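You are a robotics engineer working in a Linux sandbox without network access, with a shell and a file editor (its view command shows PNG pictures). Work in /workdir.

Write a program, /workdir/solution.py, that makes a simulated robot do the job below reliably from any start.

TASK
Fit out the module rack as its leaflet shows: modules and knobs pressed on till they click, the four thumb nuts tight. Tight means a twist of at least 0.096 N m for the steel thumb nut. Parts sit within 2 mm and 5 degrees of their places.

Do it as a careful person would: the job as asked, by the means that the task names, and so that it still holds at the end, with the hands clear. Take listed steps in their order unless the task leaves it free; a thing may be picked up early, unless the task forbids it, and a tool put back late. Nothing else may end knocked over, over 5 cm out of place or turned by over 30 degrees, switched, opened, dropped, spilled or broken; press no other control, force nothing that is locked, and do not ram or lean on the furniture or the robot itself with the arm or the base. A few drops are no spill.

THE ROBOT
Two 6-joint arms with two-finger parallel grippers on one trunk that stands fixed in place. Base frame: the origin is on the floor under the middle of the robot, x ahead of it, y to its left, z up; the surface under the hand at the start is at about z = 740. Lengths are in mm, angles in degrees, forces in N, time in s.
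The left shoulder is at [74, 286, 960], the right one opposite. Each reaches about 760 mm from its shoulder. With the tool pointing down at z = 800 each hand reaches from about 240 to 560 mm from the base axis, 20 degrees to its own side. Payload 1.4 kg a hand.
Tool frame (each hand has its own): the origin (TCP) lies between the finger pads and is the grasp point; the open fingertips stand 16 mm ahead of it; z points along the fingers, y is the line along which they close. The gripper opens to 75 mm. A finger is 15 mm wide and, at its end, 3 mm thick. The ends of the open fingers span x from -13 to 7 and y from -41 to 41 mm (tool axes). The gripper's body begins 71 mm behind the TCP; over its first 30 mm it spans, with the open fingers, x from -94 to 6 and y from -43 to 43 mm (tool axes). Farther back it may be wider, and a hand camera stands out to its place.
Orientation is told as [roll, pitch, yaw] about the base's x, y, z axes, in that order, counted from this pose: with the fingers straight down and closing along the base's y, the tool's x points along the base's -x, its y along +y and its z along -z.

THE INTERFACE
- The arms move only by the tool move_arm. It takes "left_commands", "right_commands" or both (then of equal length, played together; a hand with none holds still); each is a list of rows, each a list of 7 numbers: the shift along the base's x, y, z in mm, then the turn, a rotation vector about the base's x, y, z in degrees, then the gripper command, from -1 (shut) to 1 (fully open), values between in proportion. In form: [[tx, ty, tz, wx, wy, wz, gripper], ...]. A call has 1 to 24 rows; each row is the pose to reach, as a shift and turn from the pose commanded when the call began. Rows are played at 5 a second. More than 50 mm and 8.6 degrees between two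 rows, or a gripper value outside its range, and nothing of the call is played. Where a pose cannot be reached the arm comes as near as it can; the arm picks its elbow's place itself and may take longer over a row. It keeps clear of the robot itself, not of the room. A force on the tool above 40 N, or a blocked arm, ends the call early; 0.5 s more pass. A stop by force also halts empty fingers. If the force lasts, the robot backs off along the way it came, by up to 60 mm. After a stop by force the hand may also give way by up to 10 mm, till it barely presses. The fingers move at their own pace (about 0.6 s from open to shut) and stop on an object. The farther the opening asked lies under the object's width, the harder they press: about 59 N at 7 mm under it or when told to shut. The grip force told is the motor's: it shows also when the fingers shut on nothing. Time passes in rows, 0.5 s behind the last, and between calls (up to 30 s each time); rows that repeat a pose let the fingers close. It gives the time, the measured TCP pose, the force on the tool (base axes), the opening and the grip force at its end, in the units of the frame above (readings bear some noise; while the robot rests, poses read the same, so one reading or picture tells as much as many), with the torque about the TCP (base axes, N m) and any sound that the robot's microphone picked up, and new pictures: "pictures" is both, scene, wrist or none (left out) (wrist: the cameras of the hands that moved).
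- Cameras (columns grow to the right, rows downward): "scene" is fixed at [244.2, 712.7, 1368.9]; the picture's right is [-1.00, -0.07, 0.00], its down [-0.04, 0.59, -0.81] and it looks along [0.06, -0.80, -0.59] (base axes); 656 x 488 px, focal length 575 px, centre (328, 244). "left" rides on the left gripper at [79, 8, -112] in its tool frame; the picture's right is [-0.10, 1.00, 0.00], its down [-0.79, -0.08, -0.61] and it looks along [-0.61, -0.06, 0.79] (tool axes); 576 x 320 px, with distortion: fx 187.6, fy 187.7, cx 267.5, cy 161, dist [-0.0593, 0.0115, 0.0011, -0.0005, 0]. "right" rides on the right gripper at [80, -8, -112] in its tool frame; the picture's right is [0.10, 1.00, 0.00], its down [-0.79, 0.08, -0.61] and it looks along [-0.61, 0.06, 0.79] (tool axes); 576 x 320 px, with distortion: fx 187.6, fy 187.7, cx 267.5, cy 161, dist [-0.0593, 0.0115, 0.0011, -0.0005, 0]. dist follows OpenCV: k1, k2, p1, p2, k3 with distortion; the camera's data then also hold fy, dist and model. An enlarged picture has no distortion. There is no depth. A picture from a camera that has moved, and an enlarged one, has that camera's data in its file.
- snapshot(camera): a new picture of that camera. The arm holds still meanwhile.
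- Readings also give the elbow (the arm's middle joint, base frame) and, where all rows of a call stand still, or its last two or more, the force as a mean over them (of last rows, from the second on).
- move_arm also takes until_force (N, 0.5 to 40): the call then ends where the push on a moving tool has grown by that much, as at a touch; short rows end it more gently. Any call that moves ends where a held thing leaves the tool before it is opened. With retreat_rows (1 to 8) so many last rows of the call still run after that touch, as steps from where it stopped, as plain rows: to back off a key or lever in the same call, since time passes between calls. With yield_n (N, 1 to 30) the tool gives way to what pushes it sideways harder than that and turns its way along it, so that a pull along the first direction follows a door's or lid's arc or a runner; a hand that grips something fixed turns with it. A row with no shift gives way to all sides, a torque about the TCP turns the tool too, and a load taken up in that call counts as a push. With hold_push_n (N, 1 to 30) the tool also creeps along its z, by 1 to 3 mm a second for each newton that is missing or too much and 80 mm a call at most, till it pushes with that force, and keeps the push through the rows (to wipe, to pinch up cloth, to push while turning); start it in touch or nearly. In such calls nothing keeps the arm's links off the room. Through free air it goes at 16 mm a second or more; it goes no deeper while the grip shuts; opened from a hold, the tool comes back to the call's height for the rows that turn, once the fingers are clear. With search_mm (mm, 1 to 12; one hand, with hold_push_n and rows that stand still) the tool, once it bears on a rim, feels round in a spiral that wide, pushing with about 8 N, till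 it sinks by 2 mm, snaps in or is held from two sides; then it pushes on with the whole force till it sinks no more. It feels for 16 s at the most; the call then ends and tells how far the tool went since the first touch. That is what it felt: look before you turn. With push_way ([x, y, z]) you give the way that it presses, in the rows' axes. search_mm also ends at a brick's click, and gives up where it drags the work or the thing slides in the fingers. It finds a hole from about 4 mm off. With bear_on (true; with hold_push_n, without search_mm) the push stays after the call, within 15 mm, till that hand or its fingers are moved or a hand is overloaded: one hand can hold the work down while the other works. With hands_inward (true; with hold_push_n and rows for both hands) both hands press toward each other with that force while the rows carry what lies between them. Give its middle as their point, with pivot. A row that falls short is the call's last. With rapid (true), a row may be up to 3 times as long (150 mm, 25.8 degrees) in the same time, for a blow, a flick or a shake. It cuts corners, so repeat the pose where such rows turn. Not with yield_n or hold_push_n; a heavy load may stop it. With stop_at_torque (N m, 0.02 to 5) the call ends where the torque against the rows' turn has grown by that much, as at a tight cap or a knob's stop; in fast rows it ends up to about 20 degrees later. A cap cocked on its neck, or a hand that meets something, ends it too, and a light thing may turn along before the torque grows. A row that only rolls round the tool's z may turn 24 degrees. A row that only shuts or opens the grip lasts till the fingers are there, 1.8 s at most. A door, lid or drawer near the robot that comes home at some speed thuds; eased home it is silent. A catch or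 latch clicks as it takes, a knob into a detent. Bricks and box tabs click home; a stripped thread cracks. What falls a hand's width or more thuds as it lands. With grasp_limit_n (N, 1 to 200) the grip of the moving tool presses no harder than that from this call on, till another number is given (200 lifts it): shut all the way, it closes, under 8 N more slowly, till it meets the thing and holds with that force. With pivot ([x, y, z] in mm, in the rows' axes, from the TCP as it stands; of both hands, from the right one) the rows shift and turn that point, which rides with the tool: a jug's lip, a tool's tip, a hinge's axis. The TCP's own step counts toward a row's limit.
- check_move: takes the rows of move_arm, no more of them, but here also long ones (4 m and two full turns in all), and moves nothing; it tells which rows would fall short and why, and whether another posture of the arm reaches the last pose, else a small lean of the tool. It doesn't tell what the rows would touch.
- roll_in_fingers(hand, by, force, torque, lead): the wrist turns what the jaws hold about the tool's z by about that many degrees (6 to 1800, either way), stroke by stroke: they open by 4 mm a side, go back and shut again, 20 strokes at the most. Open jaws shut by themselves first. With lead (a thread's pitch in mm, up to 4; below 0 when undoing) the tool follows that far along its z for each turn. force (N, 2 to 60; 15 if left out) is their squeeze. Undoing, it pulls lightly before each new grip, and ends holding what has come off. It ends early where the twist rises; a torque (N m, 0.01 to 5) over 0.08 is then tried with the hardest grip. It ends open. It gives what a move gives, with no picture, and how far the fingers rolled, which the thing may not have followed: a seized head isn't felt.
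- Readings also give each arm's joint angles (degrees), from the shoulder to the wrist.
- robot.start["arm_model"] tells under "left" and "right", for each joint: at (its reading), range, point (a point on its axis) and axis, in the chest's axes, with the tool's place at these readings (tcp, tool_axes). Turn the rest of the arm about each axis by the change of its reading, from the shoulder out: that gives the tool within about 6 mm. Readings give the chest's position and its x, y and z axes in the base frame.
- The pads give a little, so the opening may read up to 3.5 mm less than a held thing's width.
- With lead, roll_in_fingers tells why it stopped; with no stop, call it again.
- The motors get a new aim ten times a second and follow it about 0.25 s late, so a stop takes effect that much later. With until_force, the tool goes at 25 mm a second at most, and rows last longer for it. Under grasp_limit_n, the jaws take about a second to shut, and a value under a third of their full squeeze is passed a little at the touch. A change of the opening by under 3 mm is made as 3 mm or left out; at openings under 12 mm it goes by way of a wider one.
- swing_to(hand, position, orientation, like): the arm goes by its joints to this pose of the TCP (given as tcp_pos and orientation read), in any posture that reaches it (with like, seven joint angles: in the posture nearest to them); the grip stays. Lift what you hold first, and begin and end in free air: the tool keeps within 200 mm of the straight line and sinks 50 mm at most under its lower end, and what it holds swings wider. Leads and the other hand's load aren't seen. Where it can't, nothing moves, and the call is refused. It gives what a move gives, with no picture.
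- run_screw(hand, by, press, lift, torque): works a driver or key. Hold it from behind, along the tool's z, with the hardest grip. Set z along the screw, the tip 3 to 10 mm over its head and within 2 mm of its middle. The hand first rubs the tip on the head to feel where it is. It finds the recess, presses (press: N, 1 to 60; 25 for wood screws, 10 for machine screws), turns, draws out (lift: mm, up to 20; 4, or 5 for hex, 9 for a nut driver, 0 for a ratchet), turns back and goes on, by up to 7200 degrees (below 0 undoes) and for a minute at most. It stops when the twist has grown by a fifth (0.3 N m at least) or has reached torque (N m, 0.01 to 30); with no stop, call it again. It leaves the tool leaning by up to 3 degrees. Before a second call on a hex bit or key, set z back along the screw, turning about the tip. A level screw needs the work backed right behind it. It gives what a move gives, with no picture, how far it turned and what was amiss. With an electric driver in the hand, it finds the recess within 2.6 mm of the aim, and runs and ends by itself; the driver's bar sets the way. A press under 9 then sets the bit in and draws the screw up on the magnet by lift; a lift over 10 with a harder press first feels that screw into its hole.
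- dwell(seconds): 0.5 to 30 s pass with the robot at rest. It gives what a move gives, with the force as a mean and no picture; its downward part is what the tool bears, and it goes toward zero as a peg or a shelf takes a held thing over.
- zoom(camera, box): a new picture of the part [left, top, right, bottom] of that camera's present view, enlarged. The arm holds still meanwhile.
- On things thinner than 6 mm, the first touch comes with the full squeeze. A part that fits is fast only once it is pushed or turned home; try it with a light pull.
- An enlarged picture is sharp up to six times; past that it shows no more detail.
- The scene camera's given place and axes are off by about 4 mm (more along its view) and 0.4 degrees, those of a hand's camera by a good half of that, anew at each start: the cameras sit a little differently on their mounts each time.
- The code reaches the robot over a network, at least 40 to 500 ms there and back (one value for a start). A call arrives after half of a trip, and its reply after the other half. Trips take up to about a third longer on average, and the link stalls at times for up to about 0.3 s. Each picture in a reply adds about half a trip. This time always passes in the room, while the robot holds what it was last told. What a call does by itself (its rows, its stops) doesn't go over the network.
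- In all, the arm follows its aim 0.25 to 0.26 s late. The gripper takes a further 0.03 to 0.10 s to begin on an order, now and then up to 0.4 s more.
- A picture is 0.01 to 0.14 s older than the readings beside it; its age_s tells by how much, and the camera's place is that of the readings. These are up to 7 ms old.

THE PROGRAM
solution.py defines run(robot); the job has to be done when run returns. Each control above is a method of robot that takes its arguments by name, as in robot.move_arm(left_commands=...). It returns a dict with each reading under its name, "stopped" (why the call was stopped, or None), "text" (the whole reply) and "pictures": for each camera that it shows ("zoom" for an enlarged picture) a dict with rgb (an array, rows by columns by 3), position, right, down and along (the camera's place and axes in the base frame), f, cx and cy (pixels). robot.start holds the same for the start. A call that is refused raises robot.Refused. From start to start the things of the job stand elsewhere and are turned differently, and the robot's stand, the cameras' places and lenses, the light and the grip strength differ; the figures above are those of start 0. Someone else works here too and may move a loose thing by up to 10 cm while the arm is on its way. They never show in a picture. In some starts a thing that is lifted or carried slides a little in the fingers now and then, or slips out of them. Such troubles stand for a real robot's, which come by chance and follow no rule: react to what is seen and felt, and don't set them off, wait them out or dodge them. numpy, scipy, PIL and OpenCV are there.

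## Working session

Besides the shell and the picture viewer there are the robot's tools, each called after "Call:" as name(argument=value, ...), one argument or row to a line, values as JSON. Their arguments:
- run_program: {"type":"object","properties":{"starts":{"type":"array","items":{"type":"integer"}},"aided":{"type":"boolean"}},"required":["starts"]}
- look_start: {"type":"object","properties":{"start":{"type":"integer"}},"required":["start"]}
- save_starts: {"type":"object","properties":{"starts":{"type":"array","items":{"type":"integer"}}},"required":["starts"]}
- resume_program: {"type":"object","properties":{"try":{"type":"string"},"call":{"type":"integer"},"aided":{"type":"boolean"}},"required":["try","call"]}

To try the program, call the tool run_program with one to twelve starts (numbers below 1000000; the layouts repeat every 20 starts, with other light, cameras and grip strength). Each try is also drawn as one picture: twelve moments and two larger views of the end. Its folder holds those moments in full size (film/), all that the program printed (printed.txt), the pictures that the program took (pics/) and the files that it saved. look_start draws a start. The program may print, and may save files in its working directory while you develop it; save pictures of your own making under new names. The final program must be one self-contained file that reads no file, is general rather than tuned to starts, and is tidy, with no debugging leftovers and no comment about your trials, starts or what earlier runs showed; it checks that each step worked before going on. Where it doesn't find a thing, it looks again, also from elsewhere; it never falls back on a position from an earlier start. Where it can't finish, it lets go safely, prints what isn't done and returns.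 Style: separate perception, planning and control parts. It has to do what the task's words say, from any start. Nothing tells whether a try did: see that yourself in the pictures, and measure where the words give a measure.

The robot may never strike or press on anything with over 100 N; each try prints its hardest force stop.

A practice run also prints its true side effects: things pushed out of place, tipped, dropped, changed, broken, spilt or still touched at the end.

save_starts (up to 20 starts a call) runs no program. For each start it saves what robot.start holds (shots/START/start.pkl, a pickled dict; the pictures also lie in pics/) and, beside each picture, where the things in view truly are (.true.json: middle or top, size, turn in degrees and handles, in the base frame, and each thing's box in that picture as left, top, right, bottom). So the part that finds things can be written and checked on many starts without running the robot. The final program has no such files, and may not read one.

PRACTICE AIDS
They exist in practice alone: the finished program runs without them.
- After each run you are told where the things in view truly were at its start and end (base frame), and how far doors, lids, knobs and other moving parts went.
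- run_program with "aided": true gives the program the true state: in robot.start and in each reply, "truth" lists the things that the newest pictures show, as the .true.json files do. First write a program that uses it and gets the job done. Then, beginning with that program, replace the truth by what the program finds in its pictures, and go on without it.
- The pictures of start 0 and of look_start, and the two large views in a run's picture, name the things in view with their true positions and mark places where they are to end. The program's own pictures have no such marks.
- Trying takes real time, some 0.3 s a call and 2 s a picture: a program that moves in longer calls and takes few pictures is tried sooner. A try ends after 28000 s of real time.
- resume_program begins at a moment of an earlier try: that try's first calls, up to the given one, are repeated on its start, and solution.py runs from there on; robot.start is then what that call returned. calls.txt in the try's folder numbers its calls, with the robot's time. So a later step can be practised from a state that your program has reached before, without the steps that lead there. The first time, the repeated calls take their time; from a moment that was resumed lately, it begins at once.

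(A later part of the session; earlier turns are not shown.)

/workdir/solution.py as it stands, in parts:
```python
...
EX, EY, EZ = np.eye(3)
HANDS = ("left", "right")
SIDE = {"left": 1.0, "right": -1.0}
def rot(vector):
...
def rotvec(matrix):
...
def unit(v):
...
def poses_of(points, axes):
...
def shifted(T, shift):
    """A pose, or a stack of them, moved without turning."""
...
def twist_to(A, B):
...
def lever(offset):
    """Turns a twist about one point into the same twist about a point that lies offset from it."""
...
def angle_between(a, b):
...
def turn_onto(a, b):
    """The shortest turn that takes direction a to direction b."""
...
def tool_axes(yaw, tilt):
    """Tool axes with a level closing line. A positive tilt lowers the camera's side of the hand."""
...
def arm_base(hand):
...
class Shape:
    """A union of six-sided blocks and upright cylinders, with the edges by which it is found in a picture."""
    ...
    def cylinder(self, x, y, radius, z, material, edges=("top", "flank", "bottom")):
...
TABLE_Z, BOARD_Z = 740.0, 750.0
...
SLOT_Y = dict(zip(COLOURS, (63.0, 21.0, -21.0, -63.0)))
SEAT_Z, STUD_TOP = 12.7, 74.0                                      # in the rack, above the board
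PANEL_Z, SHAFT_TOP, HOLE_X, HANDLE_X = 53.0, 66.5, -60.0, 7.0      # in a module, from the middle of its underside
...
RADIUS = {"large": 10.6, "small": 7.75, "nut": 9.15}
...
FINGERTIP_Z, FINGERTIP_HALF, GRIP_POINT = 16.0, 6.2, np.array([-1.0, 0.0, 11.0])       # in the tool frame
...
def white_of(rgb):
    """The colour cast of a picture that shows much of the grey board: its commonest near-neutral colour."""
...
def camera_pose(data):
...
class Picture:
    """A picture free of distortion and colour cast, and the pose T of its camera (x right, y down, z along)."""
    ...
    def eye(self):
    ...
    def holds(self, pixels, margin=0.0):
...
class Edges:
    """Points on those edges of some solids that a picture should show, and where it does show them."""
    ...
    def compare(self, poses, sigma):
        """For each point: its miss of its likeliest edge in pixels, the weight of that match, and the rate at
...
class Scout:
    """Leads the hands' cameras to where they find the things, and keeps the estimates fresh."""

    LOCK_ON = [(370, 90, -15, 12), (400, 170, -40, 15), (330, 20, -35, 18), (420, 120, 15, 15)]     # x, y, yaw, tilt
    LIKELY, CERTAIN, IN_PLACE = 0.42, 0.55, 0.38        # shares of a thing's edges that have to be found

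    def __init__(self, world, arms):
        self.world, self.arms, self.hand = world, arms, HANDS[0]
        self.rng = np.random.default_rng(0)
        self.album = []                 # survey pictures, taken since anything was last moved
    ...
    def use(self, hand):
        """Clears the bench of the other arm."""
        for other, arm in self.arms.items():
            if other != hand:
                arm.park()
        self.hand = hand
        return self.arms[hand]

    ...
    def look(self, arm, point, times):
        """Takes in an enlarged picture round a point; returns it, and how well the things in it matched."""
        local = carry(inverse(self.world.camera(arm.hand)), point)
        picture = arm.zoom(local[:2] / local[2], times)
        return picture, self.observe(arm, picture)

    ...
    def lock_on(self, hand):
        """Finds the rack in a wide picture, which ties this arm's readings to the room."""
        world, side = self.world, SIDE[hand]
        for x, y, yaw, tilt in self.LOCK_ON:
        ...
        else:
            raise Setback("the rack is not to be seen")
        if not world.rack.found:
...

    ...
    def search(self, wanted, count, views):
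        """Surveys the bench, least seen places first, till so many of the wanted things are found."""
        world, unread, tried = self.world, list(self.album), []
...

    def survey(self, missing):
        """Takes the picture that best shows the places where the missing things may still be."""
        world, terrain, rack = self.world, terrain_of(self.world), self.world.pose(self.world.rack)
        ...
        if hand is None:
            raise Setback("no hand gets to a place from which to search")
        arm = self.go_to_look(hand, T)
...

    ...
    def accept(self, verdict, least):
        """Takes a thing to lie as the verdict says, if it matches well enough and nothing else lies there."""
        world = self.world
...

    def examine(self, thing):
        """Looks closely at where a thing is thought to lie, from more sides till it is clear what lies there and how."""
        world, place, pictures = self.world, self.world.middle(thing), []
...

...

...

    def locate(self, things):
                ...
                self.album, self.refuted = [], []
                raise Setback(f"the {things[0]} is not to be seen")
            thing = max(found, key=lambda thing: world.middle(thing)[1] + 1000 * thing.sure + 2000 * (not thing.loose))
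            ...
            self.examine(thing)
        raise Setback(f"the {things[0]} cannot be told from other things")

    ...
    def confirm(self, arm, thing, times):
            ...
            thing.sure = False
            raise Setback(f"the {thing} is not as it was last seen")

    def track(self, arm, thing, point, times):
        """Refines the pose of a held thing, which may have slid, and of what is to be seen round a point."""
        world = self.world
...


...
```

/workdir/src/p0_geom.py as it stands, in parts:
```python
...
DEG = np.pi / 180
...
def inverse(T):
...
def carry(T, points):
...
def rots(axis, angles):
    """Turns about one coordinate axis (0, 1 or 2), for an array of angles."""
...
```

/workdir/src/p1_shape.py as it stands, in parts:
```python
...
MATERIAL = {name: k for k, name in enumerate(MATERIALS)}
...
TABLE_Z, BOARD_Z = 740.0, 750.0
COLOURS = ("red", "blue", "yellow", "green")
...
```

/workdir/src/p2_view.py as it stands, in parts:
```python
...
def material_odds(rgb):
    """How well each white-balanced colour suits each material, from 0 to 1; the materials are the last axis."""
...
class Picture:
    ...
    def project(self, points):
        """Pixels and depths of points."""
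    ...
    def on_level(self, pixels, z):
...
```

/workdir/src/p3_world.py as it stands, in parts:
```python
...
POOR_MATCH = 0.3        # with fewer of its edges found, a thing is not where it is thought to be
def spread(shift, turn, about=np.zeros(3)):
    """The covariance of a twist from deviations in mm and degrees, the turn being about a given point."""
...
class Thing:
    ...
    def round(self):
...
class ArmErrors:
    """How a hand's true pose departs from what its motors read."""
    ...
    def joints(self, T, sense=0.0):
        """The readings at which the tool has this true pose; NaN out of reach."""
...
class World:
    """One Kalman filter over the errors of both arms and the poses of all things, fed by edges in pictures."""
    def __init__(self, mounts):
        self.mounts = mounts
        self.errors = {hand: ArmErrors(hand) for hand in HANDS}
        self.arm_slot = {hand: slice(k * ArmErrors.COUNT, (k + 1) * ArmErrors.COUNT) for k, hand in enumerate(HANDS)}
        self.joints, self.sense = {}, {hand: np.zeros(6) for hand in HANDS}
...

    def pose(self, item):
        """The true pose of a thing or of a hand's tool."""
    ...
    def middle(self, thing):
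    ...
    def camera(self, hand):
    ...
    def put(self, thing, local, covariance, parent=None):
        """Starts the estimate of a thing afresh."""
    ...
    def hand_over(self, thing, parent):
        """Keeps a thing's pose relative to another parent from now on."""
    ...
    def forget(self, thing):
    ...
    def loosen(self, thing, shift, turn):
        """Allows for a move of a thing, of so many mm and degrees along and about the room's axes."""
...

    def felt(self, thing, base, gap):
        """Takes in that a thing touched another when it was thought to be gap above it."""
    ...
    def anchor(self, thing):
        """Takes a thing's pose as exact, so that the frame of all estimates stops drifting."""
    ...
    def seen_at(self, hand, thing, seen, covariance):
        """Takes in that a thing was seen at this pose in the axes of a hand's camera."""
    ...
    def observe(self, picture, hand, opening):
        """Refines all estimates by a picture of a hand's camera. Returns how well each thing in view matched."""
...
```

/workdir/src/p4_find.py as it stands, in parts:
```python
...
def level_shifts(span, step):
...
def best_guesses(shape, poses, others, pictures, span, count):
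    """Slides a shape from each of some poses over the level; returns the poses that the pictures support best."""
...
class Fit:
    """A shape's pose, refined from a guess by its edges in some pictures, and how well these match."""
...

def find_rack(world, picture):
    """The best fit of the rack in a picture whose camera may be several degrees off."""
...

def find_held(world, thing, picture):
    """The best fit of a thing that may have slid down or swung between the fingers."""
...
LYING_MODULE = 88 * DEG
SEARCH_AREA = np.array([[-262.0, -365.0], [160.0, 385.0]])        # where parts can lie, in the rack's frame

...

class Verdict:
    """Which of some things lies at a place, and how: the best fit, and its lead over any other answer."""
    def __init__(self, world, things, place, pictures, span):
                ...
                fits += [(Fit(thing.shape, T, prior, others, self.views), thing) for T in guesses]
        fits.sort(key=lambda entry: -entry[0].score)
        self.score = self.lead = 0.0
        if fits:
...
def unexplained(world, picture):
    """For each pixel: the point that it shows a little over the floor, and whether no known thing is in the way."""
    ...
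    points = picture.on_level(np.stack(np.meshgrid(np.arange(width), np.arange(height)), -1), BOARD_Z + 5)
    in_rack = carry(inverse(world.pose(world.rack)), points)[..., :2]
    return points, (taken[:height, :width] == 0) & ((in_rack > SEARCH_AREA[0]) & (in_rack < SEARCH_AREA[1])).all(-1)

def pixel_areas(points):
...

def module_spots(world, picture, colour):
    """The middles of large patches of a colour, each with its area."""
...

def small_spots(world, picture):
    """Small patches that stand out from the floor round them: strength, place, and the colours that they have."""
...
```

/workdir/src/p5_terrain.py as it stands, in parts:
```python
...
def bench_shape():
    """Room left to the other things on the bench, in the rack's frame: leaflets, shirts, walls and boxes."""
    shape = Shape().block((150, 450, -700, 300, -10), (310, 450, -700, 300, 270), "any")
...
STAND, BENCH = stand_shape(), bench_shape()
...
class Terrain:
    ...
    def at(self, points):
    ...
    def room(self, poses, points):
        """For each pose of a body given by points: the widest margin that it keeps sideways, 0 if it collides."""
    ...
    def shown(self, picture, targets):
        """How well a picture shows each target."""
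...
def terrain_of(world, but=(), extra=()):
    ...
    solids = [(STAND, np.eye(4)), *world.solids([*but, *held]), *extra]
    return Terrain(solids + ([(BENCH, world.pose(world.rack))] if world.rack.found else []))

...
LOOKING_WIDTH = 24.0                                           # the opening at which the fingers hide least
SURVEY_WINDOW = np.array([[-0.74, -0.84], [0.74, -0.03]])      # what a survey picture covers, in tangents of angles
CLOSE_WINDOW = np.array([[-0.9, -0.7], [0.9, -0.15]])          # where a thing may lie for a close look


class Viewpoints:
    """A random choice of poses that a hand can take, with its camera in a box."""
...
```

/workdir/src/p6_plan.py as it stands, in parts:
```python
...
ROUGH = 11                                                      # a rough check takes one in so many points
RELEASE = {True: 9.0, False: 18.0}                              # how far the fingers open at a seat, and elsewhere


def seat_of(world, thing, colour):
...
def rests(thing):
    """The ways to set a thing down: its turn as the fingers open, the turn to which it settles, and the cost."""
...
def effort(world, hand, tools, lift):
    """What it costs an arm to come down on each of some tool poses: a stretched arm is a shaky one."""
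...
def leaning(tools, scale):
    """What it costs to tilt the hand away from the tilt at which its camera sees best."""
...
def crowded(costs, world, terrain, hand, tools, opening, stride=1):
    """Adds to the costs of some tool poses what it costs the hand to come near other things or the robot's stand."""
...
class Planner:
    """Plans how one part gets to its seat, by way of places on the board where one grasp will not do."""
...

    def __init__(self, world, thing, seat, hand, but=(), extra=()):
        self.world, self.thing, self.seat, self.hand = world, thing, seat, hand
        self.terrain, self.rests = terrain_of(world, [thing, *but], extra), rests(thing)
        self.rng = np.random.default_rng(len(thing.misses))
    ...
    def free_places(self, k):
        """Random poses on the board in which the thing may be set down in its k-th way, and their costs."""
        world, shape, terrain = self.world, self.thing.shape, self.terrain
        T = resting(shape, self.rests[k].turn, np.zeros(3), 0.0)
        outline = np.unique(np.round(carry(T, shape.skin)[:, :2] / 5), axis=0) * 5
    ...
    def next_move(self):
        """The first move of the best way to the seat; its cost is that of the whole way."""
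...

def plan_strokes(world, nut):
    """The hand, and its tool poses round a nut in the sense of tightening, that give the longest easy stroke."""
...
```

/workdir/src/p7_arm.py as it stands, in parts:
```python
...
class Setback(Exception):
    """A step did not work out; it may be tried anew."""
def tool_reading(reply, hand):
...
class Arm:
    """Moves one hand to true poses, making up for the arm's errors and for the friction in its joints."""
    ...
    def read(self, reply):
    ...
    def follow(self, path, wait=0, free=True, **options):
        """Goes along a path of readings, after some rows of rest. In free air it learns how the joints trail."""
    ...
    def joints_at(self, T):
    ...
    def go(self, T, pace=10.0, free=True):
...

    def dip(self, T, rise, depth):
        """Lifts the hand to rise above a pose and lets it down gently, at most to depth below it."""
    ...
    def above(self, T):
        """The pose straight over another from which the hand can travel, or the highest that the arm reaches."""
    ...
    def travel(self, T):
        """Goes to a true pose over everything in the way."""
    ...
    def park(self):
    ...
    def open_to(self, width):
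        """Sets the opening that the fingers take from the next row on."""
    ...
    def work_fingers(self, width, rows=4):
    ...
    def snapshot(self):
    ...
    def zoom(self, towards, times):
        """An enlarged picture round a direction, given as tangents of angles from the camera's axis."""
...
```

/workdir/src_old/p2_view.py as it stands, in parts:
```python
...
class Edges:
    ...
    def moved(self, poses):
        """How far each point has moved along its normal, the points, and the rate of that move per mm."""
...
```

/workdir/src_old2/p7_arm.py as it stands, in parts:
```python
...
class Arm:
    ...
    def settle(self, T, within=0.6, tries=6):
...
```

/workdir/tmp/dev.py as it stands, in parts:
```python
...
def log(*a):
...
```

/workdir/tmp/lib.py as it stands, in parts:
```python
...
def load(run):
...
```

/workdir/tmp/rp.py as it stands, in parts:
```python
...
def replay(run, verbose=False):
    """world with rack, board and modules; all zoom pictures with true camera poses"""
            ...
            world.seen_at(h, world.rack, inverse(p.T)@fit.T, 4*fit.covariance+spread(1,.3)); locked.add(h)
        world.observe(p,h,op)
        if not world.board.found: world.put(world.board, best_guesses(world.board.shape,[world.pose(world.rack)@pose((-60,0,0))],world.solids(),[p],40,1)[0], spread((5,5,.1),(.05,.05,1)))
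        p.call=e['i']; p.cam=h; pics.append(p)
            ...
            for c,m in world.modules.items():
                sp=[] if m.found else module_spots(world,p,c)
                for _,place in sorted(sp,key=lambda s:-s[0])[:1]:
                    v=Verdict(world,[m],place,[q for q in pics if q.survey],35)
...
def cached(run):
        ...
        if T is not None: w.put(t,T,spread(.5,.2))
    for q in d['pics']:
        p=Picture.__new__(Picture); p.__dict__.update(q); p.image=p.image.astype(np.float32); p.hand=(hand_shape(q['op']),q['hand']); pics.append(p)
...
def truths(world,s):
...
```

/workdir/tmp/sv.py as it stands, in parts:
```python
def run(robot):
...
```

```bash
cd /workdir && cat tmp/e4.py; echo ------; cat tmp/ex.py | head -150; python3 - <<'E'
import pickle
L=pickle.load(open('runs/021_start40/log.pkl','rb'))
print(L[0][2].keys()); print(L[5][0],L[5][2].keys()); print({k:v for k,v in L[0][2]['pictures']['scene'].items()})
E
```

```text
GRIP_POINT=np.array([-1,0,11.])
def run(robot):
    rec=[]
    try:
        spy,world,arms,scout=setup(robot,('left',)); arm=arms['left']; rng=np.random.default_rng(0)
        m=world.modules['blue']; close_find(scout,arm,[m],truth_place(robot,world,'blue module')*[1,1,0]+750*EZ,35)
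        pick(scout,arm,m,pose((HANDLE_X,0,66+6),tool_axes(0,22*DEG)),26,14)
        seat=lambda: world.pose(world.rack)@pose((0,SLOT_Y['blue'],SEAT_Z))
        goal=bring(scout,arm,m,seat,58,2); rel=lambda: twist_to(seat(),world.pose(m))*D6
        for h in (46,30,14,6): go(arm,goal(h),pace=5)
        for f in (10,17,23,26,30):
            press(arm,goal(0),seat()[:3,3]+50*EZ,f)
            if 'heard' in arm.reply: break
        press(arm,goal(0),seat()[:3,3],0); log('REL',rel(),status(arm))
        arm.open_to(40); hold(arm); world.put(m,pose((0,SLOT_Y['blue'],SEAT_Z)),spread(.5,.3),world.rack)
        go(arm,shifted(arm.pose,50*EZ)); scout.look_at(arm,m,2); log('REL',rel())
        ts=[np.array(t['centre']) for t in robot.start['truth'] if 'nut' in t['name']]; place=min(ts,key=lambda c:np.linalg.norm(c-[358,-25,750]))
        n=close_find(scout,arm,world.nuts[:1],place,20)
        R=tool_axes(-40*DEG,20*DEG)
        G=inverse(world.pose(n))@pose(world.pose(n)[:3,3]+8*EZ-R@GRIP_POINT,R); pick(scout,arm,n,G,18.3,14)
        R0=world.pose(n)[:3,:3]; spin=rots(2,np.arctan2(R0[1,0],R0[0,0])+45*DEG)
        seatn=lambda: world.pose(world.rack)@pose((HOLE_X,SLOT_Y['blue'],STUD_TOP),spin)
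        goal=bring(scout,arm,n,seatn,8,4); reln=lambda: twist_to(seatn(),world.pose(n))*D6
        a,b=peck(arm,goal,np.array([0,3.]),7,7,reln); level=b[2]; log('level',b)
        for i in range(40):
            off=rng.uniform(-.5,.5,2); a,b=peck(arm,goal,off,7,7,reln); log('peck',a,b)
            if b[2]<level-2.2: break
        centre=seatn()[:3,3]+[b[0],b[1],0]
        T0=goal(-8)
        def spun(T,a): return pose(centre)@pose(R=rots(2,a))@pose(-centre)@T
        def play(Ts):
            aims=arm.leads([arm.errors.joints(T) for T in Ts]) if 0 else [arm.errors.joints(T)+arm.slack for T in Ts]
            arm.send(aims+aims[-1:])
        def lag():
            J=jacobian(arm.hand,arm.q); return np.linalg.solve(J.T,STIFF*(arm.aim-arm.slack-arm.q))*[1,1,1,1e-3,1e-3,1e-3]
        play([spun(T0,-a*DEG) for a in np.arange(6,121,6)]); log('first',reln(),lag(),status(arm))
        play([shifted(spun(T0,-120*DEG),h*EZ) for h in (4,8,12,15)]); log('pull',reln(),lag(),status(arm))
        play([shifted(spun(T0,-120*DEG),h*EZ) for h in (10,6,4)])
        arm.open_to(30); hold(arm); world.put(n,pose((HOLE_X,SLOT_Y['blue'],STUD_TOP-3.5)),spread((.3,.3,1.5),.3),world.rack)
        def at(h):
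            R=tool_axes(h*DEG,20*DEG); return pose(np.r_[centre[:2],world.pose(n)[2,3]+8.5]-R@GRIP_POINT,R)
        limits=iter([8]*2+[12,16,20,25,30,40,59,59]); limit=8; tight=False
        for s in range(34):
            now=np.arctan2(-arm.pose[1,0],-arm.pose[0,0])/DEG
            arm.follow([arm.errors.joints(at(h)) for h in np.linspace(now,35,22)[1:]])
            e=twist_to(at(35),arm.pose)*D6
            if np.linalg.norm(e[:3])>2.5: arm.follow(arm.line_to(at(35)),share=.5)
            e2=twist_to(at(35),arm.pose)*D6
            world.loosen(n,spread((0,0,.5),0)); sc=scout.look_at(arm,n,5)
            if tight: limit=next(limits,None)
            if limit is None: break
            arm.open_to(0); arm.send([arm.aim]*6,grasp_limit_n=limit); g=arm.reply['left_grip_force']; op=arm.opening
            ms=[]; ex=[]
            for part in np.split(np.linspace(35,-115,22)[1:],3):
                play([at(h) for h in part]); ms.append((arm.reply['left_moment'][2],lag()[5])); ex+=list(extras(arm.reply).items())
            log('stroke',s,limit,'z %.1f'%(n.local[2,3]-65),sc,e[:3],e2[:3],g,op,arm.opening,' '.join('%.2f/%.2f'%x for x in ms),ex)
            if np.mean([abs(x[0]) for x in ms[1:]])>.1 or n.local[2,3]-65<.2: tight=True
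            arm.open_to(30); arm.send([arm.aim]*3,grasp_limit_n=200)
        go(arm,shifted(arm.pose,40*EZ)); scout.look_at(arm,n,4)
    except Exception: log(traceback.format_exc())
    finally: SPY[0].save()
------
def truth_place(robot, world, name, k=0):
    ts=[t for t in robot.start['truth'] if t['name']==name]
    return np.array(ts[k]['centre'])
def setup(robot, hands=HANDS):
    spy=Spy(robot)
    world=World({h:inverse(tool_reading(robot.start,h))@camera_pose(robot.start['pictures'][h]) for h in HANDS})
    arms={h:Arm(spy,world,h) for h in HANDS}; scout=Scout(world,arms)
    for h in hands:
        arm=scout.use(h); scout.lock_on(arm); scout.calibrate(arm,3)
        if h==hands[0]: world.anchor(world.board)
    return spy,world,arms,scout
def close_find(scout, arm, things, place, span):
    world=scout.world
    V=scout.viewpoints(arm.hand,place,[-200,-200,170],[200,200,260]); w=V.worth(place[None]+[0,0,45],CLOSE_WINDOW)[:,0]
    arm.travel(arm.joints_at(V.poses[np.argmax(w)]))
    pics=[scout.look(arm,place,2)[0]]
    if things[0].kind!='module': pics=[scout.look(arm,place,4)[0]]
    v=Verdict(world,things,place,pics,span); log('verdict',v.thing,v.score,v.lead,v.fit.T[:3,3])
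    world.put(v.thing,v.fit.T,v.fit.covariance+spread((1.5,1.5,0),(0,0,.5)))
    return v.thing

def go(arm,T,pace=10,tries=0,within=.6):
    arm.follow(arm.line_to(T,pace)); e=[arm.miss(T)]
    for _ in range(tries):
        if e[-1]<within: break
        arm.follow(arm.line_to(T),share=.5); e.append(arm.miss(T))
    log('go',np.array(e),twist_to(T,arm.pose)*D6)
def hold(arm,n=3,**o):
    arm.send([arm.aim]*n,**o); log('hold',status(arm))
def resync(arm,T):
    q=arm.joints_at(T); R=forward(arm.hand,q)
    r=arm.robot.swing_to(hand=arm.hand,position=[float(v) for v in R[:3,3]],orientation=[float(v) for v in Rotation.from_matrix(R[:3,:3]@TOOL_DOWN.T).as_euler('xyz',degrees=True)],like=arm.reply[arm.hand+'_joint angles'])
    arm.read(r); arm.aim=q; arm.slack=np.zeros(6); log('swing',twist_to(T,arm.pose)*D6,status(arm))
def raw(arm,rows,**o):
    t=arm.reply['clock']; arm.read(arm.robot.move_arm(**{arm.hand+'_commands':[[float(v) for v in r]+[arm.grip] for r in rows]},**o)); log('raw %.1fs'%(arm.reply['clock']-t),o,status(arm))
def pick(scout,arm,thing,G,width,spare):
    world=scout.world; goal=lambda: world.pose(thing)@G; z=2 if thing.kind=='module' else 4
    arm.open_to(width+spare); arm.travel(arm.joints_at(shifted(goal(),60*EZ)))
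    scout.look_at(arm,thing,2)
    go(arm,shifted(goal(),22*EZ)); scout.look_at(arm,thing,z)
    go(arm,goal(),pace=6,tries=4,within=2); scout.look_at(arm,thing,z)
    arm.open_to(0); hold(arm,5)
    world.hand_over(thing,arm.hand); world.loosen(thing,spread((.7,1.5,.15),1,thing.local[:3,:3]@thing.shape.middle))
    go(arm,shifted(arm.pose,40*EZ)); scout.look_at(arm,thing,z); log('inhand',twist_to(inverse(G),thing.local)*D6)
def bring(scout,arm,thing,target,height,z):
    world=scout.world; goal=lambda h: shifted(target(),h*EZ)@inverse(thing.local)
    arm.travel(arm.joints_at(goal(height+25)))
    world.loosen(thing,spread(.15,.3)); scout.look_at(arm,thing,2)
    go(arm,goal(height+10),pace=6); scout.look_at(arm,thing,z)
    go(arm,goal(height)); scout.look_at(arm,thing,z)
    return goal
STILL=[[0]*6]

STIFF=np.array([80,80,80,10,10,10])*1000.
def press(arm,T,point,F,rows=3):
    q=arm.errors.joints(T); Jp=lever(point-T[:3,3])@jacobian(arm.hand,q); goal=q+arm.slack+Jp[:3].T@(-F*EZ)/STIFF
    arm.send(list(np.linspace(arm.aim,goal,rows+1)[1:])+[goal])
def peck(arm,goal,off,up,down,rel):
    top=shifted(goal(up),(*off,0)); arm.follow(arm.line_to(top,4)); a=rel()
    slack=arm.slack.copy(); arm.follow(arm.line_to(shifted(goal(-down),(*off,0)),2.5)); arm.slack=slack
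    return a,rel()
dict_keys(['stopped', 'text', 'clock', 'left_tcp_pos', 'left_orientation', 'left_contact_force', 'left_moment', 'left_opening', 'left_grip_force', 'left_joint angles', 'left_elbow', 'right_tcp_pos', 'right_orientation', 'right_contact_force', 'right_moment', 'right_opening', 'right_grip_force', 'right_joint angles', 'right_elbow', 'chest position', 'chest axes', 'arm_model', 'pictures'])
move_arm dict_keys(['stopped', 'text', 'clock', 'left_tcp_pos', 'left_orientation', 'left_contact_force', 'left_moment', 'left_opening', 'left_grip_force', 'left_joint angles', 'left_elbow', 'right_tcp_pos', 'right_orientation', 'right_contact_force', 'right_moment', 'right_opening', 'right_grip_force', 'right_joint angles', 'right_elbow', "left joints allow a turn about the tool's z of", 'chest position', 'chest axes', 'pictures'])
{'position': array([ 241.2,  620.2, 1496.2]), 'right': array([-0.9956, -0.0934,  0.    ]), 'down': array([-0.0688,  0.7334, -0.6764]), 'along': array([ 0.0632, -0.6734, -0.7366]), 'f': 581.7, 'cx': 328.0, 'cy': 244.0, 'age_s': 0.019}
```

View /workdir/start0/pics/000_scene.png

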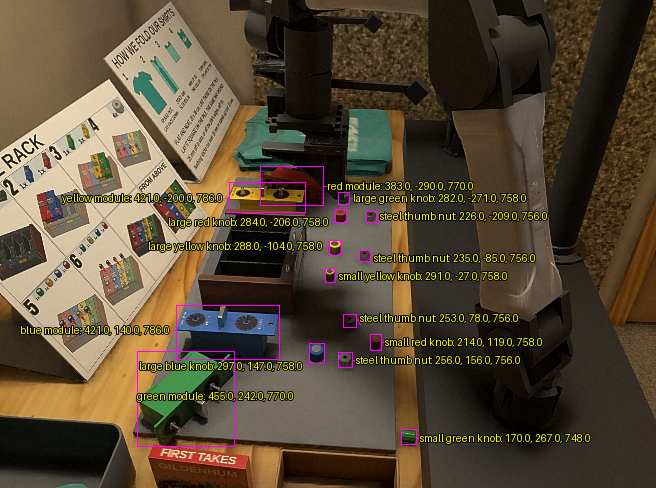

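```bash
cd /workdir && cat tmp/d8.py; echo -----; cat tmp/d9.py; echo ----; cat tmp/d4.py; echo; cat tmp/mk.py
```

```text
exec(open('/workdir/tmp/rp.py').read())
from multiprocessing import Pool
def feats(world,picture):
    points, free = unexplained(world, picture)
    if not free.any(): return []
    areas = pixel_areas(points); grain = np.sqrt(np.median(areas[free]))
    image = cv2.GaussianBlur(picture.image, (0, 0), 0.8)
    floor = cv2.medianBlur(np.clip(image, 0, 255).astype(np.uint8), 2 * int(np.clip(22 / grain, 8, 45)) + 1)
    raw=np.minimum(np.abs(np.log((image + 10) / (floor + 10.0))).max(2), 0.5)
    odd = cv2.GaussianBlur((raw*free).astype(np.float32), (0, 0), 4.5 / grain)
    peaks = (odd >= cv2.dilate(odd, np.ones((2 * int(9 / grain) + 1,) * 2, np.uint8))) & (odd > 0.06) & free
    # structure tensor of the log image
    L=np.log(image+12); gx,gy=(cv2.Sobel(L,cv2.CV_32F,*o,scale=.125)*free[...,None] for o in((1,0),(0,1)))
    mag=np.sqrt((gx*gx+gy*gy).sum(2))+1e-6; wt=(np.minimum(np.maximum(mag-.02,0),.08)/mag**2).astype(np.float32)
    xx,xy,yy=(cv2.GaussianBlur((a*b).sum(2).astype(np.float32)*wt,(0,0),8/grain)/grain for a,b in((gx,gx),(gx,gy),(gy,gy)))
    tr=(xx+yy)/2; df=np.sqrt((xx-yy)**2/4+xy**2); lo,hi=tr-df,tr+df
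    odds=material_odds(image); out=[]
    for row, column in np.argwhere(peaks):
        place=points[row,column]; near = free & (np.abs(points - place).max(2) < 14)
        cols=[areas[near] @ (odds[near, MATERIAL[c]] > 0.55) for c in COLOURS]
        ring=place+21*np.array([[np.cos(a),np.sin(a),0] for a in np.arange(24)*np.pi/12]); px=picture.project(ring)[0]
        rv=picture.at(px[None],odd)[0]; fr=picture.at(px[None],free.astype(np.float32))[0]
        out.append(dict(odd=odd[row,column],ring=np.sort(rv)[::-1][[0,3,8]],free=fr.mean(),fn=near.sum()/(np.abs(points - place).max(2) < 14).sum(),lo=lo[row,column]*1e3,hi=hi[row,column]*1e3,cols=np.array(cols),place=picture.on_level([column,row],world.floor(place)+7),call=picture.call,px=(column,row)))
    return out
def one(run):
    w,pics,s=cached(run); T=truths(w,s); rows=[]; missed=[]
    for q in [q for q in pics if q.f<500 and not(s==3 and q.cam=='left')][:10]:
        F=feats(w,q)
        for f in F:
            d=[np.linalg.norm((f['place']-p)[:2]) for n,p,t in T]; k=int(np.argmin(d)); f.update(run=run,d=d[k],n=T[k][0],r=carry(inverse(w.pose(w.rack)),f['place']))
        rows+=F
        for n,p,t in T:
            if best_views([q],p,w.solids(),1) and not any(np.linalg.norm((f['place']-p)[:2])<10 for f in F): missed.append((run[5:],q.call,n))
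    return rows,missed
runs=[f[:-11] for f in sorted(glob.glob('runs/02[01]*/replay.pkl'))]
with Pool(2) as P: R=P.map(one,runs,1)
rows=sum((r[0] for r in R),[]); print(sum((r[1] for r in R),[])); pickle.dump(rows,open('tmp/spots.pkl','wb'))
-----
import pickle,numpy as np
np.set_printoptions(precision=3,suppress=True,linewidth=200)
rows=pickle.load(open('tmp/spots.pkl','rb'))
F=[r for r in rows if r['d']>22]; K=[r for r in rows if r['d']<10 and 'knob' in r['n']]; N=[r for r in rows if r['d']<10 and 'nut' in r['n']]
print(len(F),len(K),len(N),len(rows))
fs={'odd':lambda r:r['odd'],'prom0':lambda r:r['odd']-r['ring'][0],'prom1':lambda r:r['odd']-r['ring'][1],'prom2':lambda r:r['odd']-r['ring'][2],'lo':lambda r:r['lo'],'iso':lambda r:r['lo']/(r['hi']+1e-9),'lo*iso':lambda r:r['lo']**2/(r['hi']+1e-9),'fn':lambda r:r['fn'],'lo*iso*odd':lambda r:r['lo']**2/(r['hi']+1e-9)*r['odd'],'iso*prom':lambda r:r['lo']/(r['hi']+1e-9)*(r['odd']-.7*r['ring'][1]),'lo*iso*prom':lambda r:r['lo']**2/(r['hi']+1e-9)*(r['odd']-.7*r['ring'][1])}
for n,f in fs.items():
    a,k,u=(np.array([f(r) for r in Q]) for Q in(F,K,N)); t=np.percentile(u,[5,10,25])
    print(n.ljust(12),'nut',t,'knob',np.percentile(k,[5,10,25]),'false above',[(a>x).sum() for x in t])
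C=('red','blue','yellow','green')
own=np.array([r['cols'][[c in r['n'] for c in C].index(True)] for r in K]); print('own colour area',np.percentile(own,[1,3,5,10,25,50]))
print('other',np.percentile([max(a for a,c in zip(r['cols'],C) if c not in r['n']) for r in K],[50,75,90,97]),'nut',np.percentile([r['cols'].max() for r in N],[50,75,90,97]),'false',np.percentile([r['cols'].max() for r in F],[50,75,90,97]))
print('d',np.percentile([r['d'] for r in K+N],[50,75,90]))
----
exec(open('/workdir/tmp/rp.py').read())
if len(sys.argv)>2: exec(open(sys.argv[2]).read())
from multiprocessing import Pool
def one(run):
    w,pics,s=cached(run); rows=[]; rng=np.random.default_rng(0)
    for n,p,tilt in truths(w,s):
        t=thing_named(w,n); rivals=[k for k in w.knobs if k.colour==t.colour] or [t]
        vis=[q for q in pics if best_views([q],p,w.solids(),1) and not(s==3 and q.cam=='left') and q.holds(q.project(p)[0],14*q.f/np.linalg.norm(p-q.eye))]
        close=sorted([q for q in vis if q.f>500],key=lambda q:np.linalg.norm(q.project(p)[0]-q.size/2))[:2]
        for qs in [[q] for q in vis if q.f<500][:3]+[[q] for q in close]+([close] if len(close)>1 else []):
            v=Verdict(w,rivals,p+[*rng.normal(0,2,2),0],qs,6 if qs[0].f<500 else 10)
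            if not v.score: continue
            a=np.degrees(np.arccos(np.clip(v.fit.T[2,2],-1,1))); d=np.linalg.norm((carry(v.fit.T,v.thing.shape.middle)-p))
            rows.append(dict(run=run,n=n,p=p,tilt=tilt,calls=[q.call for q in qs],mode='survey' if qs[0].f<500 else 'close%d'%len(qs),score=v.score,lead=v.lead,a=a,d=d,kind=v.thing.kind,T=v.fit.T,ok=v.thing is t and abs(a-tilt)<15 and d<6))
    return rows
runs=[f[:-11] for f in sorted(glob.glob('runs/02[01]*/replay.pkl'))]
with Pool(2) as P: rows=sum(P.map(one,runs,1),[])
pickle.dump(rows,open(sys.argv[1],'wb'))
for mode in('survey','close1','close2'):
    for k in ('nut','red','blue','yellow','green'):
        R=[r for r in rows if r['mode']==mode and k in r['n']]; sc=np.array([r['score'] for r in R]); ok=np.array([r['ok'] for r in R]); ld=np.array([r['lead'] for r in R])
        print(mode,k,len(R),'ok %.2f'%ok.mean(),'score',np.percentile(sc,[3,10,50]),'lead ok',np.percentile(ld[ok],[10,50]),'wrong',np.sort(ld[~ok])[::-1][:4])

exec(open('/workdir/tmp/rp.py').read())
if 1:
    for r in sys.argv[1:]:
        w,p,s=cached(r); print(r,len(p),len(truths(w,s)),[m.found for m in w.modules.values()],p[0].op)
```

```bash
cd /workdir && export OPENBLAS_NUM_THREADS=1 && python3 tmp/d9.py
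```

```text
2237 207 105 2592
odd          nut [0.221 0.261 0.29 ] knob [0.313 0.379 0.422] false above [np.int64(1185), np.int64(957), np.int64(823)]
prom0        nut [0.001 0.004 0.077] knob [0.001 0.006 0.054] false above [np.int64(1459), np.int64(1269), np.int64(306)]
prom1        nut [0.078 0.107 0.167] knob [0.073 0.094 0.17 ] false above [np.int64(852), np.int64(587), np.int64(247)]
prom2        nut [0.126 0.157 0.222] knob [0.141 0.186 0.268] false above [np.int64(911), np.int64(682), np.int64(314)]
lo           nut [12.263 13.054 14.993] knob [15.835 18.658 24.008] false above [np.int64(363), np.int64(338), np.int64(272)]
iso          nut [0.348 0.397 0.473] knob [0.384 0.464 0.589] false above [np.int64(672), np.int64(583), np.int64(440)]
lo*iso       nut [4.286 5.478 7.249] knob [ 6.633 10.113 14.154] false above [np.int64(473), np.int64(378), np.int64(297)]
fn           nut [0.868 1.    1.   ] knob [0.907 1.    1.   ] false above [np.int64(1196), np.int64(0), np.int64(0)]
lo*iso*odd   nut [1.212 1.714 2.162] knob [2.627 4.126 6.081] false above [np.int64(441), np.int64(341), np.int64(296)]
iso*prom     nut [0.067 0.079 0.106] knob [0.084 0.105 0.144] false above [np.int64(406), np.int64(340), np.int64(215)]
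lo*iso*prom  nut [0.879 1.16  1.639] knob [1.447 2.288 3.773] false above [np.int64(350), np.int64(288), np.int64(216)]
own colour area [  0.362  13.504  37.474  69.272 161.069 243.422]
other [ 0.     0.     5.718 50.069] nut [  0.      0.      0.    121.165] false [ 0.     0.     0.    31.072]
d [3.31  6.154 8.718]
```

```bash
cd /workdir && cp -r src src_bak1 && python3 - <<'E'
import re
def sub(path, old, new):
    s=open(path).read(); assert s.count(old)==1,(path,old[:60],s.count(old)); open(path,'w').write(s.replace(old,new))
p='src/p4_find.py'
s=open(p).read()
a=s.index('def find_rack'); b=s.index('def find_held')
s=s[:a]+'''def find_rack(world, picture, near=None):
    """The best fit of the rack, near a pose or anywhere, in a picture whose camera may be several degrees off."""
    shape = world.rack.shape
    if near is None:
        poses = [pose((x, y, BOARD_Z), rots(2, yaw * DEG)) for x in range(360, 700, 90) for y in range(-225, 230, 90)
                 for yaw in range(-18, 19, 6)]
    else:
        poses = [near @ pose(shift, rots(2, yaw * DEG)) for shift in level_shifts(40, 40)[::2] for yaw in (-5, 0, 5)]
    fitted = [(thing.shape, thing.local) for thing in world.modules.values() if thing.parent is world.rack]
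    fits = [Fit(shape, T, spread(20, 5), [(other, T @ local) for other, local in fitted], [picture])
            for T in best_guesses(shape, poses, [], [picture], 45 if near is None else 25, 6)]
    return max(fits, key=lambda fit: fit.score, default=None)


'''+s[b:]
a=s.index('def small_spots')
s=s[:a]+'''def outline_strengths(image, free, grain):
    """How strong the edges round each pixel are in their weakest direction, and in their strongest."""
    gx, gy = (cv2.Sobel(np.log(image + 12), cv2.CV_32F, *order, scale=0.125) * free[..., None] for order in ((1, 0), (0, 1)))
    steepness = np.sqrt((gx * gx + gy * gy).sum(2)) + 1e-6
    weight = np.clip(steepness - 0.02, 0, 0.08) / steepness ** 2 * 1000 / grain
    xx, xy, yy = (cv2.GaussianBlur(((a * b).sum(2) * weight).astype(np.float32), (0, 0), 8 / grain)
                  for a, b in ((gx, gx), (gx, gy), (gy, gy)))
    half_gap = np.hypot((xx - yy) / 2, xy)
    return (xx + yy) / 2 - half_gap, (xx + yy) / 2 + half_gap


def small_spots(world, picture):
    """Small patches that stand out from the floor round them: strength, place, and the colours that they have."""
    points, free = unexplained(world, picture)
    if not free.any():
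        return []
    areas = pixel_areas(points)
    grain = np.sqrt(np.median(areas[free]))
    image = cv2.GaussianBlur(picture.image, (0, 0), 0.8)
    floor = cv2.medianBlur(np.clip(image, 0, 255).astype(np.uint8), 2 * int(np.clip(22 / grain, 8, 45)) + 1)
    odd = np.minimum(np.abs(np.log((image + 10) / (floor + 10.0))).max(2), 0.5) * free
    odd = cv2.GaussianBlur(odd.astype(np.float32), (0, 0), 4.5 / grain)
    peaks = (odd >= cv2.dilate(odd, np.ones((2 * int(9 / grain) + 1,) * 2, np.uint8))) & (odd > 0.09) & free
    (weakest, strongest), odds, spots = outline_strengths(image, free, grain), material_odds(image), []
    ring = 21 * rots(2, np.arange(0, 360, 15) * DEG)[:, :, 0]
    for peak in map(tuple, np.argwhere(peaks & (weakest > 7))):
        around = np.abs(points - points[peak]).max(2) < 14
        near, surround = free & around, np.sort(picture.at(picture.project(points[peak] + ring)[0][None], odd)[0])[-4]
        colours = [colour for colour in COLOURS if areas[near] @ (odds[near, MATERIAL[colour]] > 0.55) > 12]
        strength = weakest[peak] ** 2 / strongest[peak] * (odd[peak] - 0.7 * surround) * (near.sum() / around.sum()) ** 4
        if strength > (0.15 if colours else 0.5):
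            spots.append((strength, picture.on_level(peak[::-1], world.floor(points[peak]) + 7), colours))
    return spots
'''
open(p,'w').write(s)
sub(p,'''class Verdict:''','''def supported(world, shape, T):
    """Whether a thing in this pose rests on the level that lies under its middle."""
    return np.abs(world.floor(carry(T, shape.middle) + level_shifts(5, 5)) - carry(T, shape.skin)[:, 2].min()).min() < 5


class Verdict:''')
sub(p,'''        fits.sort(key=lambda entry: -entry[0].score)
''','''        fits = sorted((entry for entry in fits if supported(world, entry[0].shape, entry[0].T)), key=lambda entry: -entry[0].score)
''')
sub(p,"in_rack = carry(inverse(world.pose(world.rack)), points)[..., :2]\n    return points, (taken[:height, :width] == 0) & ((in_rack > SEARCH_AREA[0]) & (in_rack < SEARCH_AREA[1])).all(-1)",
 "on_site = carry(inverse(world.site), points)[..., :2]\n    return points, (taken[:height, :width] == 0) & ((on_site > SEARCH_AREA[0]) & (on_site < SEARCH_AREA[1])).all(-1)")
sub(p,"# where parts can lie, in the rack's frame","# where parts can lie, in the frame of the site")
sub('src/p5_terrain.py',"([(BENCH, world.pose(world.rack))] if world.rack.found else [])","([(BENCH, world.site)] if world.rack.found else [])")
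sub('src/p5_terrain.py',"on the bench, in the rack's frame:","on the bench, in the frame of the site:")
sub('src/p3_world.py',"        self.mounts = mounts\n","        self.mounts = mounts\n        self.site = None                # the pose in which the rack stands when the work begins\n")
sub('tmp/rp.py',"    for q in d['pics']:","    w.site=w.pose(w.rack)\n    for q in d['pics']:")
sub('tmp/rp.py',"        world.observe(p,h,op)\n","        world.observe(p,h,op); world.site=world.pose(world.rack)\n")
E
cat > tmp/d10.py <<'E'
exec(open('/workdir/tmp/rp.py').read())
from multiprocessing import Pool
def one(run):
    w,pics,s=cached(run); T=truths(w,s); out=[]
    qs=[q for q in pics if q.f<500 and not(s==3 and q.cam=='left')][:9]
    seen={k:[] for k in range(len(T))}; false=0; t0=time.process_time()
    for q in qs:
        F=sorted(small_spots(w,q),key=lambda f:-f[0])
        for r,f in enumerate(F):
            d=[np.linalg.norm((f[1]-p)[:2]) for n,p,t in T]; k=int(np.argmin(d))
            if d[k]<10: seen[k].append(r)
            elif d[k]>22: false+=1
    return run[5:],len(qs),'false',false,'cpu %.1f'%(time.process_time()-t0),[seen[k] for k in seen]
runs=[f[:-11] for f in sorted(glob.glob('runs/02[01]*/replay.pkl'))]
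with Pool(2) as P:
    for r in P.map(one,runs,1): print(*r)
E
export OPENBLAS_NUM_THREADS=1; python3 tmp/d10.py
```

```text
020_start1 9 false 38 cpu 2.2 [[2, 6, 2], [1, 8, 0], [3], [0, 5, 0, 2], [0, 0, 3], [0], [0], [1], [2, 1], [4, 1], [0, 0], [3, 6]]
020_start7 9 false 36 cpu 2.2 [[1, 0, 1], [0, 0], [7, 3, 6, 2], [2], [3], [1, 1], [0, 1, 2], [2, 0], [8, 3, 3, 4], [6], [0], [10, 4, 5]]
021_start40 9 false 31 cpu 2.1 [[0, 3, 1], [1, 0], [4, 1], [0, 3, 0, 1], [2, 1], [6, 2, 7], [0, 0], [2, 2], [2, 1, 4], [1, 0], [5], [4, 8]]
021_start42 9 false 36 cpu 2.3 [[8, 0, 1, 0], [4, 1, 2, 8], [1, 0, 4], [3, 3, 6], [2, 2, 2], [0, 0, 3], [5], [2, 3, 5], [0, 0], [5, 0, 4, 1]]
021_start43 4 false 21 cpu 1.0 [[1, 4, 0], [1, 2], [], [3], [0], [], [], [0, 4], [3], [5], [], [4, 7]]
021_start44 9 false 48 cpu 2.3 [[0, 1], [3, 5], [6, 0, 1, 6], [2], [1], [4, 4], [1, 1, 1, 0, 1], [2, 0, 0], [], [3], [5, 2, 3], []]
021_start45 9 false 31 cpu 1.9 [[2, 4, 0], [0, 2], [4, 7, 3, 1], [1, 1, 0], [5], [5], [1, 3], [3, 0, 0], [2, 4], [2, 1], [1], [6, 4]]
021_start50 9 false 49 cpu 2.3 [[6, 8, 0, 1], [1, 1, 3], [0, 4], [2, 2], [5, 6], [11, 1, 6, 4], [3, 0, 1], [5, 0, 7, 0], [10, 5], [6, 3], [2, 0], [1, 14, 4, 0, 5]]
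021_start53 9 false 18 cpu 1.9 [[1, 0, 4], [0, 1, 2, 0], [4, 3], [2, 4, 2, 1], [1, 3], [5, 8, 4, 1], [1, 0, 3], [0, 3, 5, 1], [3], [0, 6, 2], [0], [2, 5, 0]]
021_start54 9 false 33 cpu 2.1 [[5], [0, 0, 1], [1, 1, 0], [0, 2, 0, 0], [3, 3, 1], [0, 5], [1, 1], [0, 3], [1, 4, 9, 2], [2, 2, 0], [3, 6, 3]]
021_start59 9 false 40 cpu 2.2 [[2, 3, 8], [1, 3], [4], [2, 5, 0], [0, 0], [1], [0, 6, 1], [1, 0, 2], [8, 2, 3], [1], [0], [3, 4, 0]]
```

```bash
cd /workdir && cat > src/p8_scout.py <<'E'


# ======================================================================================================
# Control: looking for things
# ======================================================================================================

class Scout:
    """Leads the hands' cameras to where they find the things, and keeps the estimates fresh."""

    OVERLOOKS = [(370, 90, -15, 12), (400, 170, -40, 15), (330, 20, -35, 18), (420, 120, 15, 15)]     # x, y, yaw, tilt
    HINT, LIKELY, CERTAIN = 0.27, 0.42, 0.55        # shares of a thing's edges that have to be found

    def __init__(self, world, arms):
        self.world, self.arms, self.hand = world, arms, HANDS[0]
        self.rng = np.random.default_rng(0)
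        self.album = []                 # survey pictures, taken since anything was last moved
        self.refuted = []               # places that looked like a part from afar, but not from close by

    def use(self, hand):
        """Clears the bench of the other arm."""
        for other, arm in self.arms.items():
            if other != hand:
                arm.park()
        self.hand = hand
        return self.arms[hand]

    def observe(self, arm, picture):
        scores = self.world.observe(picture, arm.hand, arm.opening)
        for thing, score in scores.items():
            if picture.f > 1.2 * np.linalg.norm(self.world.middle(thing) - picture.eye):
                thing.doubts = thing.doubts + 1 if score < 0.7 * POOR_MATCH else 0
        return scores

    def look(self, arm, point, times):
        """Takes in an enlarged picture round a point; returns it, and how well the things in it matched."""
        local = carry(inverse(self.world.camera(arm.hand)), point)
        picture = arm.zoom(local[:2] / local[2], times)
        return picture, self.observe(arm, picture)

    def viewpoints(self, hand, centre, low, high, count=2500):
        return Viewpoints(self.world, terrain_of(self.world), hand, centre + low, centre + high, count, self.rng)

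    def best_viewpoint(self, centre, low, high, rate):
        """Of the poses with a camera in a box, the one that is rated best: its hand and pose."""
        options = [(0.0, None, None)]
        for hand in HANDS:
            views = self.viewpoints(hand, centre, low, high)
            if len(views.poses):
                rating = rate(views) * views.nearness * (1.0 if hand == self.hand else 0.65)
                options.append((rating.max(), hand, views.poses[rating.argmax()]))
        return max(options, key=lambda option: option[0])[1:]

    def go_to_look(self, hand, T):
        arm = self.use(hand)
        arm.rise()
        arm.open_to(LOOKING_WIDTH)
        arm.travel(T)
        return arm

    # ---- Tying the arms to the room

    def prepare(self, scene):
        world = self.world
        for picture in self.overviews(scene):
            fit = find_rack(world, picture)
            if fit and fit.score > self.LIKELY:
                break
        else:
            raise Setback("the rack is not to be seen")
        world.site = pose((*fit.T[:2, 3], BOARD_Z), rots(2, np.arctan2(fit.T[1, 0], fit.T[0, 0])))
        world.put(world.rack, world.site, spread((40, 40, 0.1), (0.05, 0.05, 8)))
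        for hand in HANDS:
            self.calibrate(hand, 4)
            world.site = world.pose(world.rack)
        world.anchor(world.board)

    def overviews(self, scene):
        """Pictures in which to look for the rack: that of the fixed camera first, then wide ones from the hands."""
        picture = Picture(scene, white_of(scene["rgb"]))
        picture.hand = STAND, np.eye(4)
        yield picture
        for hand, (x, y, yaw, tilt) in itertools.product(HANDS, self.OVERLOOKS):
            side = SIDE[hand]
            yield self.go_to_look(hand, pose((x, y * side, 1010), tool_axes(yaw * side * DEG, tilt * DEG))).snapshot()

    def calibrate(self, hand, count):
        """Looks at the rack from so many postures, which ties this arm's readings to the room."""
        sighted = 0
        for _ in range(count + 5):
            sighted += self.sight_rack(self.go_to_look(hand, self.telling_view(hand)))
            if sighted == count:
                return
        raise Setback(f"the {hand} hand does not see the rack")

    def telling_view(self, hand):
        """Of some poses from which the whole rack is seen, the one in which the arm's errors are least known."""
        world, rack = self.world, self.world.pose(self.world.rack)
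        views = self.viewpoints(hand, rack[:3, 3], [-280, -300, 230], [120, 300, 350], 4000)
        corners = carry(rack, [(x, y, STUD_TOP) for x in (-70, 70) for y in (-98, 98)])
        usable = np.argsort(-np.minimum(views.worth(corners, WIDE_WINDOW).min(1), 0.25), kind="stable")[:25]
        rates = np.zeros((len(usable), 6, len(world.P)))
        for rate, q, T in zip(rates, views.joints[usable], views.poses[usable]):
            rate[:, world.arm_slot[hand]] = lever(rack[:3, 3] - T[:3, 3]) @ world.errors[hand].rate(q, 0.0)
        rates = (rates - world.rate(world.rack)) * np.repeat([1, 150], 3)[:, None]
        return views.poses[usable[((rates @ world.P) * rates).sum((1, 2)).argmax()]]

    def sight_rack(self, arm):
        """Finds the rack afresh in a wide picture; tells whether it was there."""
        world, wide = self.world, arm.snapshot()
        for near in (world.pose(world.rack), None):
            fit = find_rack(world, wide, near)
            if fit and fit.score > self.CERTAIN:
                break
        else:
            return False
        world.seen_at(arm.hand, world.rack, inverse(wide.T) @ fit.T, 4 * fit.covariance + spread(1, 0.3))
        self.observe(arm, wide)
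        if not world.board.found:
            guess = world.pose(world.rack) @ pose((-60, 0, 0))
            level = best_guesses(world.board.shape, [guess], world.solids(), [wide], 40, 1)[0]
            world.put(world.board, level, spread((5, 5, 0.1), (0.05, 0.05, 1)))
        self.look(arm, world.middle(world.rack), 2)
        return True

    def regain_bearings(self):
        """Allows for a rack that has moved and for arms that are not where they are thought to be."""
        self.world.loosen(self.world.rack, (30, 30, 0), (0, 0, 8))
        for hand in HANDS:
            self.world.doubt_arm(hand)
            self.calibrate(hand, 3)

    # ---- Searching

    def search(self, wanted, count, views):
        """Surveys the bench, least seen places first, till so many of the wanted things are found."""
        world, unread, tried = self.world, list(self.album), []
        for taken in itertools.count():
            for picture in self.album[-1:]:
                self.spot_modules(picture)
            done = taken == views[1]
            while unread and (done or all(module.found for module in world.modules.values())):
                self.spot_small_parts(unread.pop(), tried)
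            if done or (taken >= views[0] and sum(thing.found for thing in wanted) >= count):
                return
            picture = self.survey([thing for thing in wanted if not thing.found])
            self.album.append(picture)
            unread.append(picture)

    def survey(self, missing):
        """Takes the picture that best shows the places where the missing things may still be."""
        world, terrain = self.world, terrain_of(self.world)
        x, y = (np.arange(low + 12, high - 5, 20) for low, high in SEARCH_AREA.T)
        places = carry(world.site, [(a, b, 0) for a in x for b in y])
        places[:, 2] = world.floor(places) + 8
        places = places[terrain.at(places) < places[:, 2] + 12]
        odds = np.ones(len(places))
        for thing in missing:
            if thing.last_place is not None:
                odds += 30 * np.exp(-(np.linalg.norm((places - thing.last_place)[:, :2], axis=1) / 110) ** 4)
        for picture in self.album:
            odds *= 1 - 0.97 * np.minimum(1.3 * terrain.shown(picture, places), 1)
        hand, T = self.best_viewpoint(world.site[:3, 3], [-280, -380, 190], [160, 380, 330],
                                      lambda views: views.worth(places, SURVEY_WINDOW) @ odds)
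        if hand is None:
            raise Setback("no hand gets to a place from which to search")
        arm = self.go_to_look(hand, T)
        picture = arm.zoom(SURVEY_WINDOW.mean(0), 2)
        self.observe(arm, picture)
        return picture

    def spot_modules(self, picture):
        """A patch of a module's colour that does not show enough of it gets a look of its own."""
        world = self.world
        for module in world.modules.values():
            place = None if module.found else module_spot(world, picture, module.colour)
            if place is None or self.is_refuted(place, 20) or self.accept(Verdict(world, [module], place, [picture], 35), self.LIKELY):
                continue
            closer = self.view_of(place, 70, 2, [])
            again = module_spot(world, closer, module.colour) if closer else None
            if again is None or not self.accept(Verdict(world, [module], again, [closer], 40), self.LIKELY):
                self.refuted.append(place)

    def spot_small_parts(self, picture, tried):
        world = self.world
        for _, place, colours in sorted(small_spots(world, picture), key=lambda spot: -spot[0] - 5 * bool(spot[2]))[:14]:
            things = [knob for knob in world.knobs if knob.colour in colours]
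            things = things or [min(world.nuts, key=lambda nut: nut.score + nut.sure)]
            things = [thing for thing in things if not thing.sure]
            if things and not self.is_refuted(place, 10) and sum(np.linalg.norm(place - spot) < 9 for spot in tried) < 3:
                tried.append(place)
                verdict = Verdict(world, things, place, self.album, 8)
                self.accept(verdict, max(self.HINT if colours else self.LIKELY, verdict.thing.score if verdict.score else 0))

    def is_refuted(self, place, within):
        return any(np.linalg.norm((place - spot)[:2]) < within for spot in self.refuted)

    def accept(self, verdict, least):
        """Takes a thing to lie as the verdict says, if it matches well enough and nothing else lies there."""
        world = self.world
        if verdict.score <= least:
            return False
        thing, middle = verdict.thing, carry(verdict.fit.T, verdict.thing.shape.middle)
        rivals = [other for other in world.parts
                  if other.loose and other is not thing and np.linalg.norm(world.middle(other) - middle) < 12]
        if any(other.sure or other.score > verdict.score - 0.05 for other in rivals):
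            return False
        for other in rivals:
            world.forget(other)
        world.put(thing, verdict.fit.T, verdict.fit.covariance + spread((1.2, 1.2, 0), (0, 0, 0.5)))
        thing.score = verdict.score
        return True

    def view_of(self, place, radius, times, earlier):
        """A close picture of a place, from another side than the earlier ones; None if no camera gets there."""
        def rate(views):
            rays = unit(views.eyes - place)
            rating = views.worth(place + level_shifts(radius, radius), CLOSE_WINDOW).mean(1) ** 2
            rating *= 1 - 0.9 * np.maximum(rays[:, 2] - 0.7, 0)
            for picture in earlier:
                rating *= np.minimum(np.linalg.norm(rays - unit(picture.eye - place), axis=1), 1.0)
            return rating / np.linalg.norm(views.eyes - place, axis=1)

        hand, T = self.best_viewpoint(place, [-230, -230, 150], [200, 230, 270], rate)
        return self.look(self.go_to_look(hand, T), place, times)[0] if hand else None

    def examine(self, thing):
        """Looks closely at where a thing is thought to lie, from more sides till it is clear what lies there and how."""
        world, place, pictures = self.world, self.world.middle(thing), []
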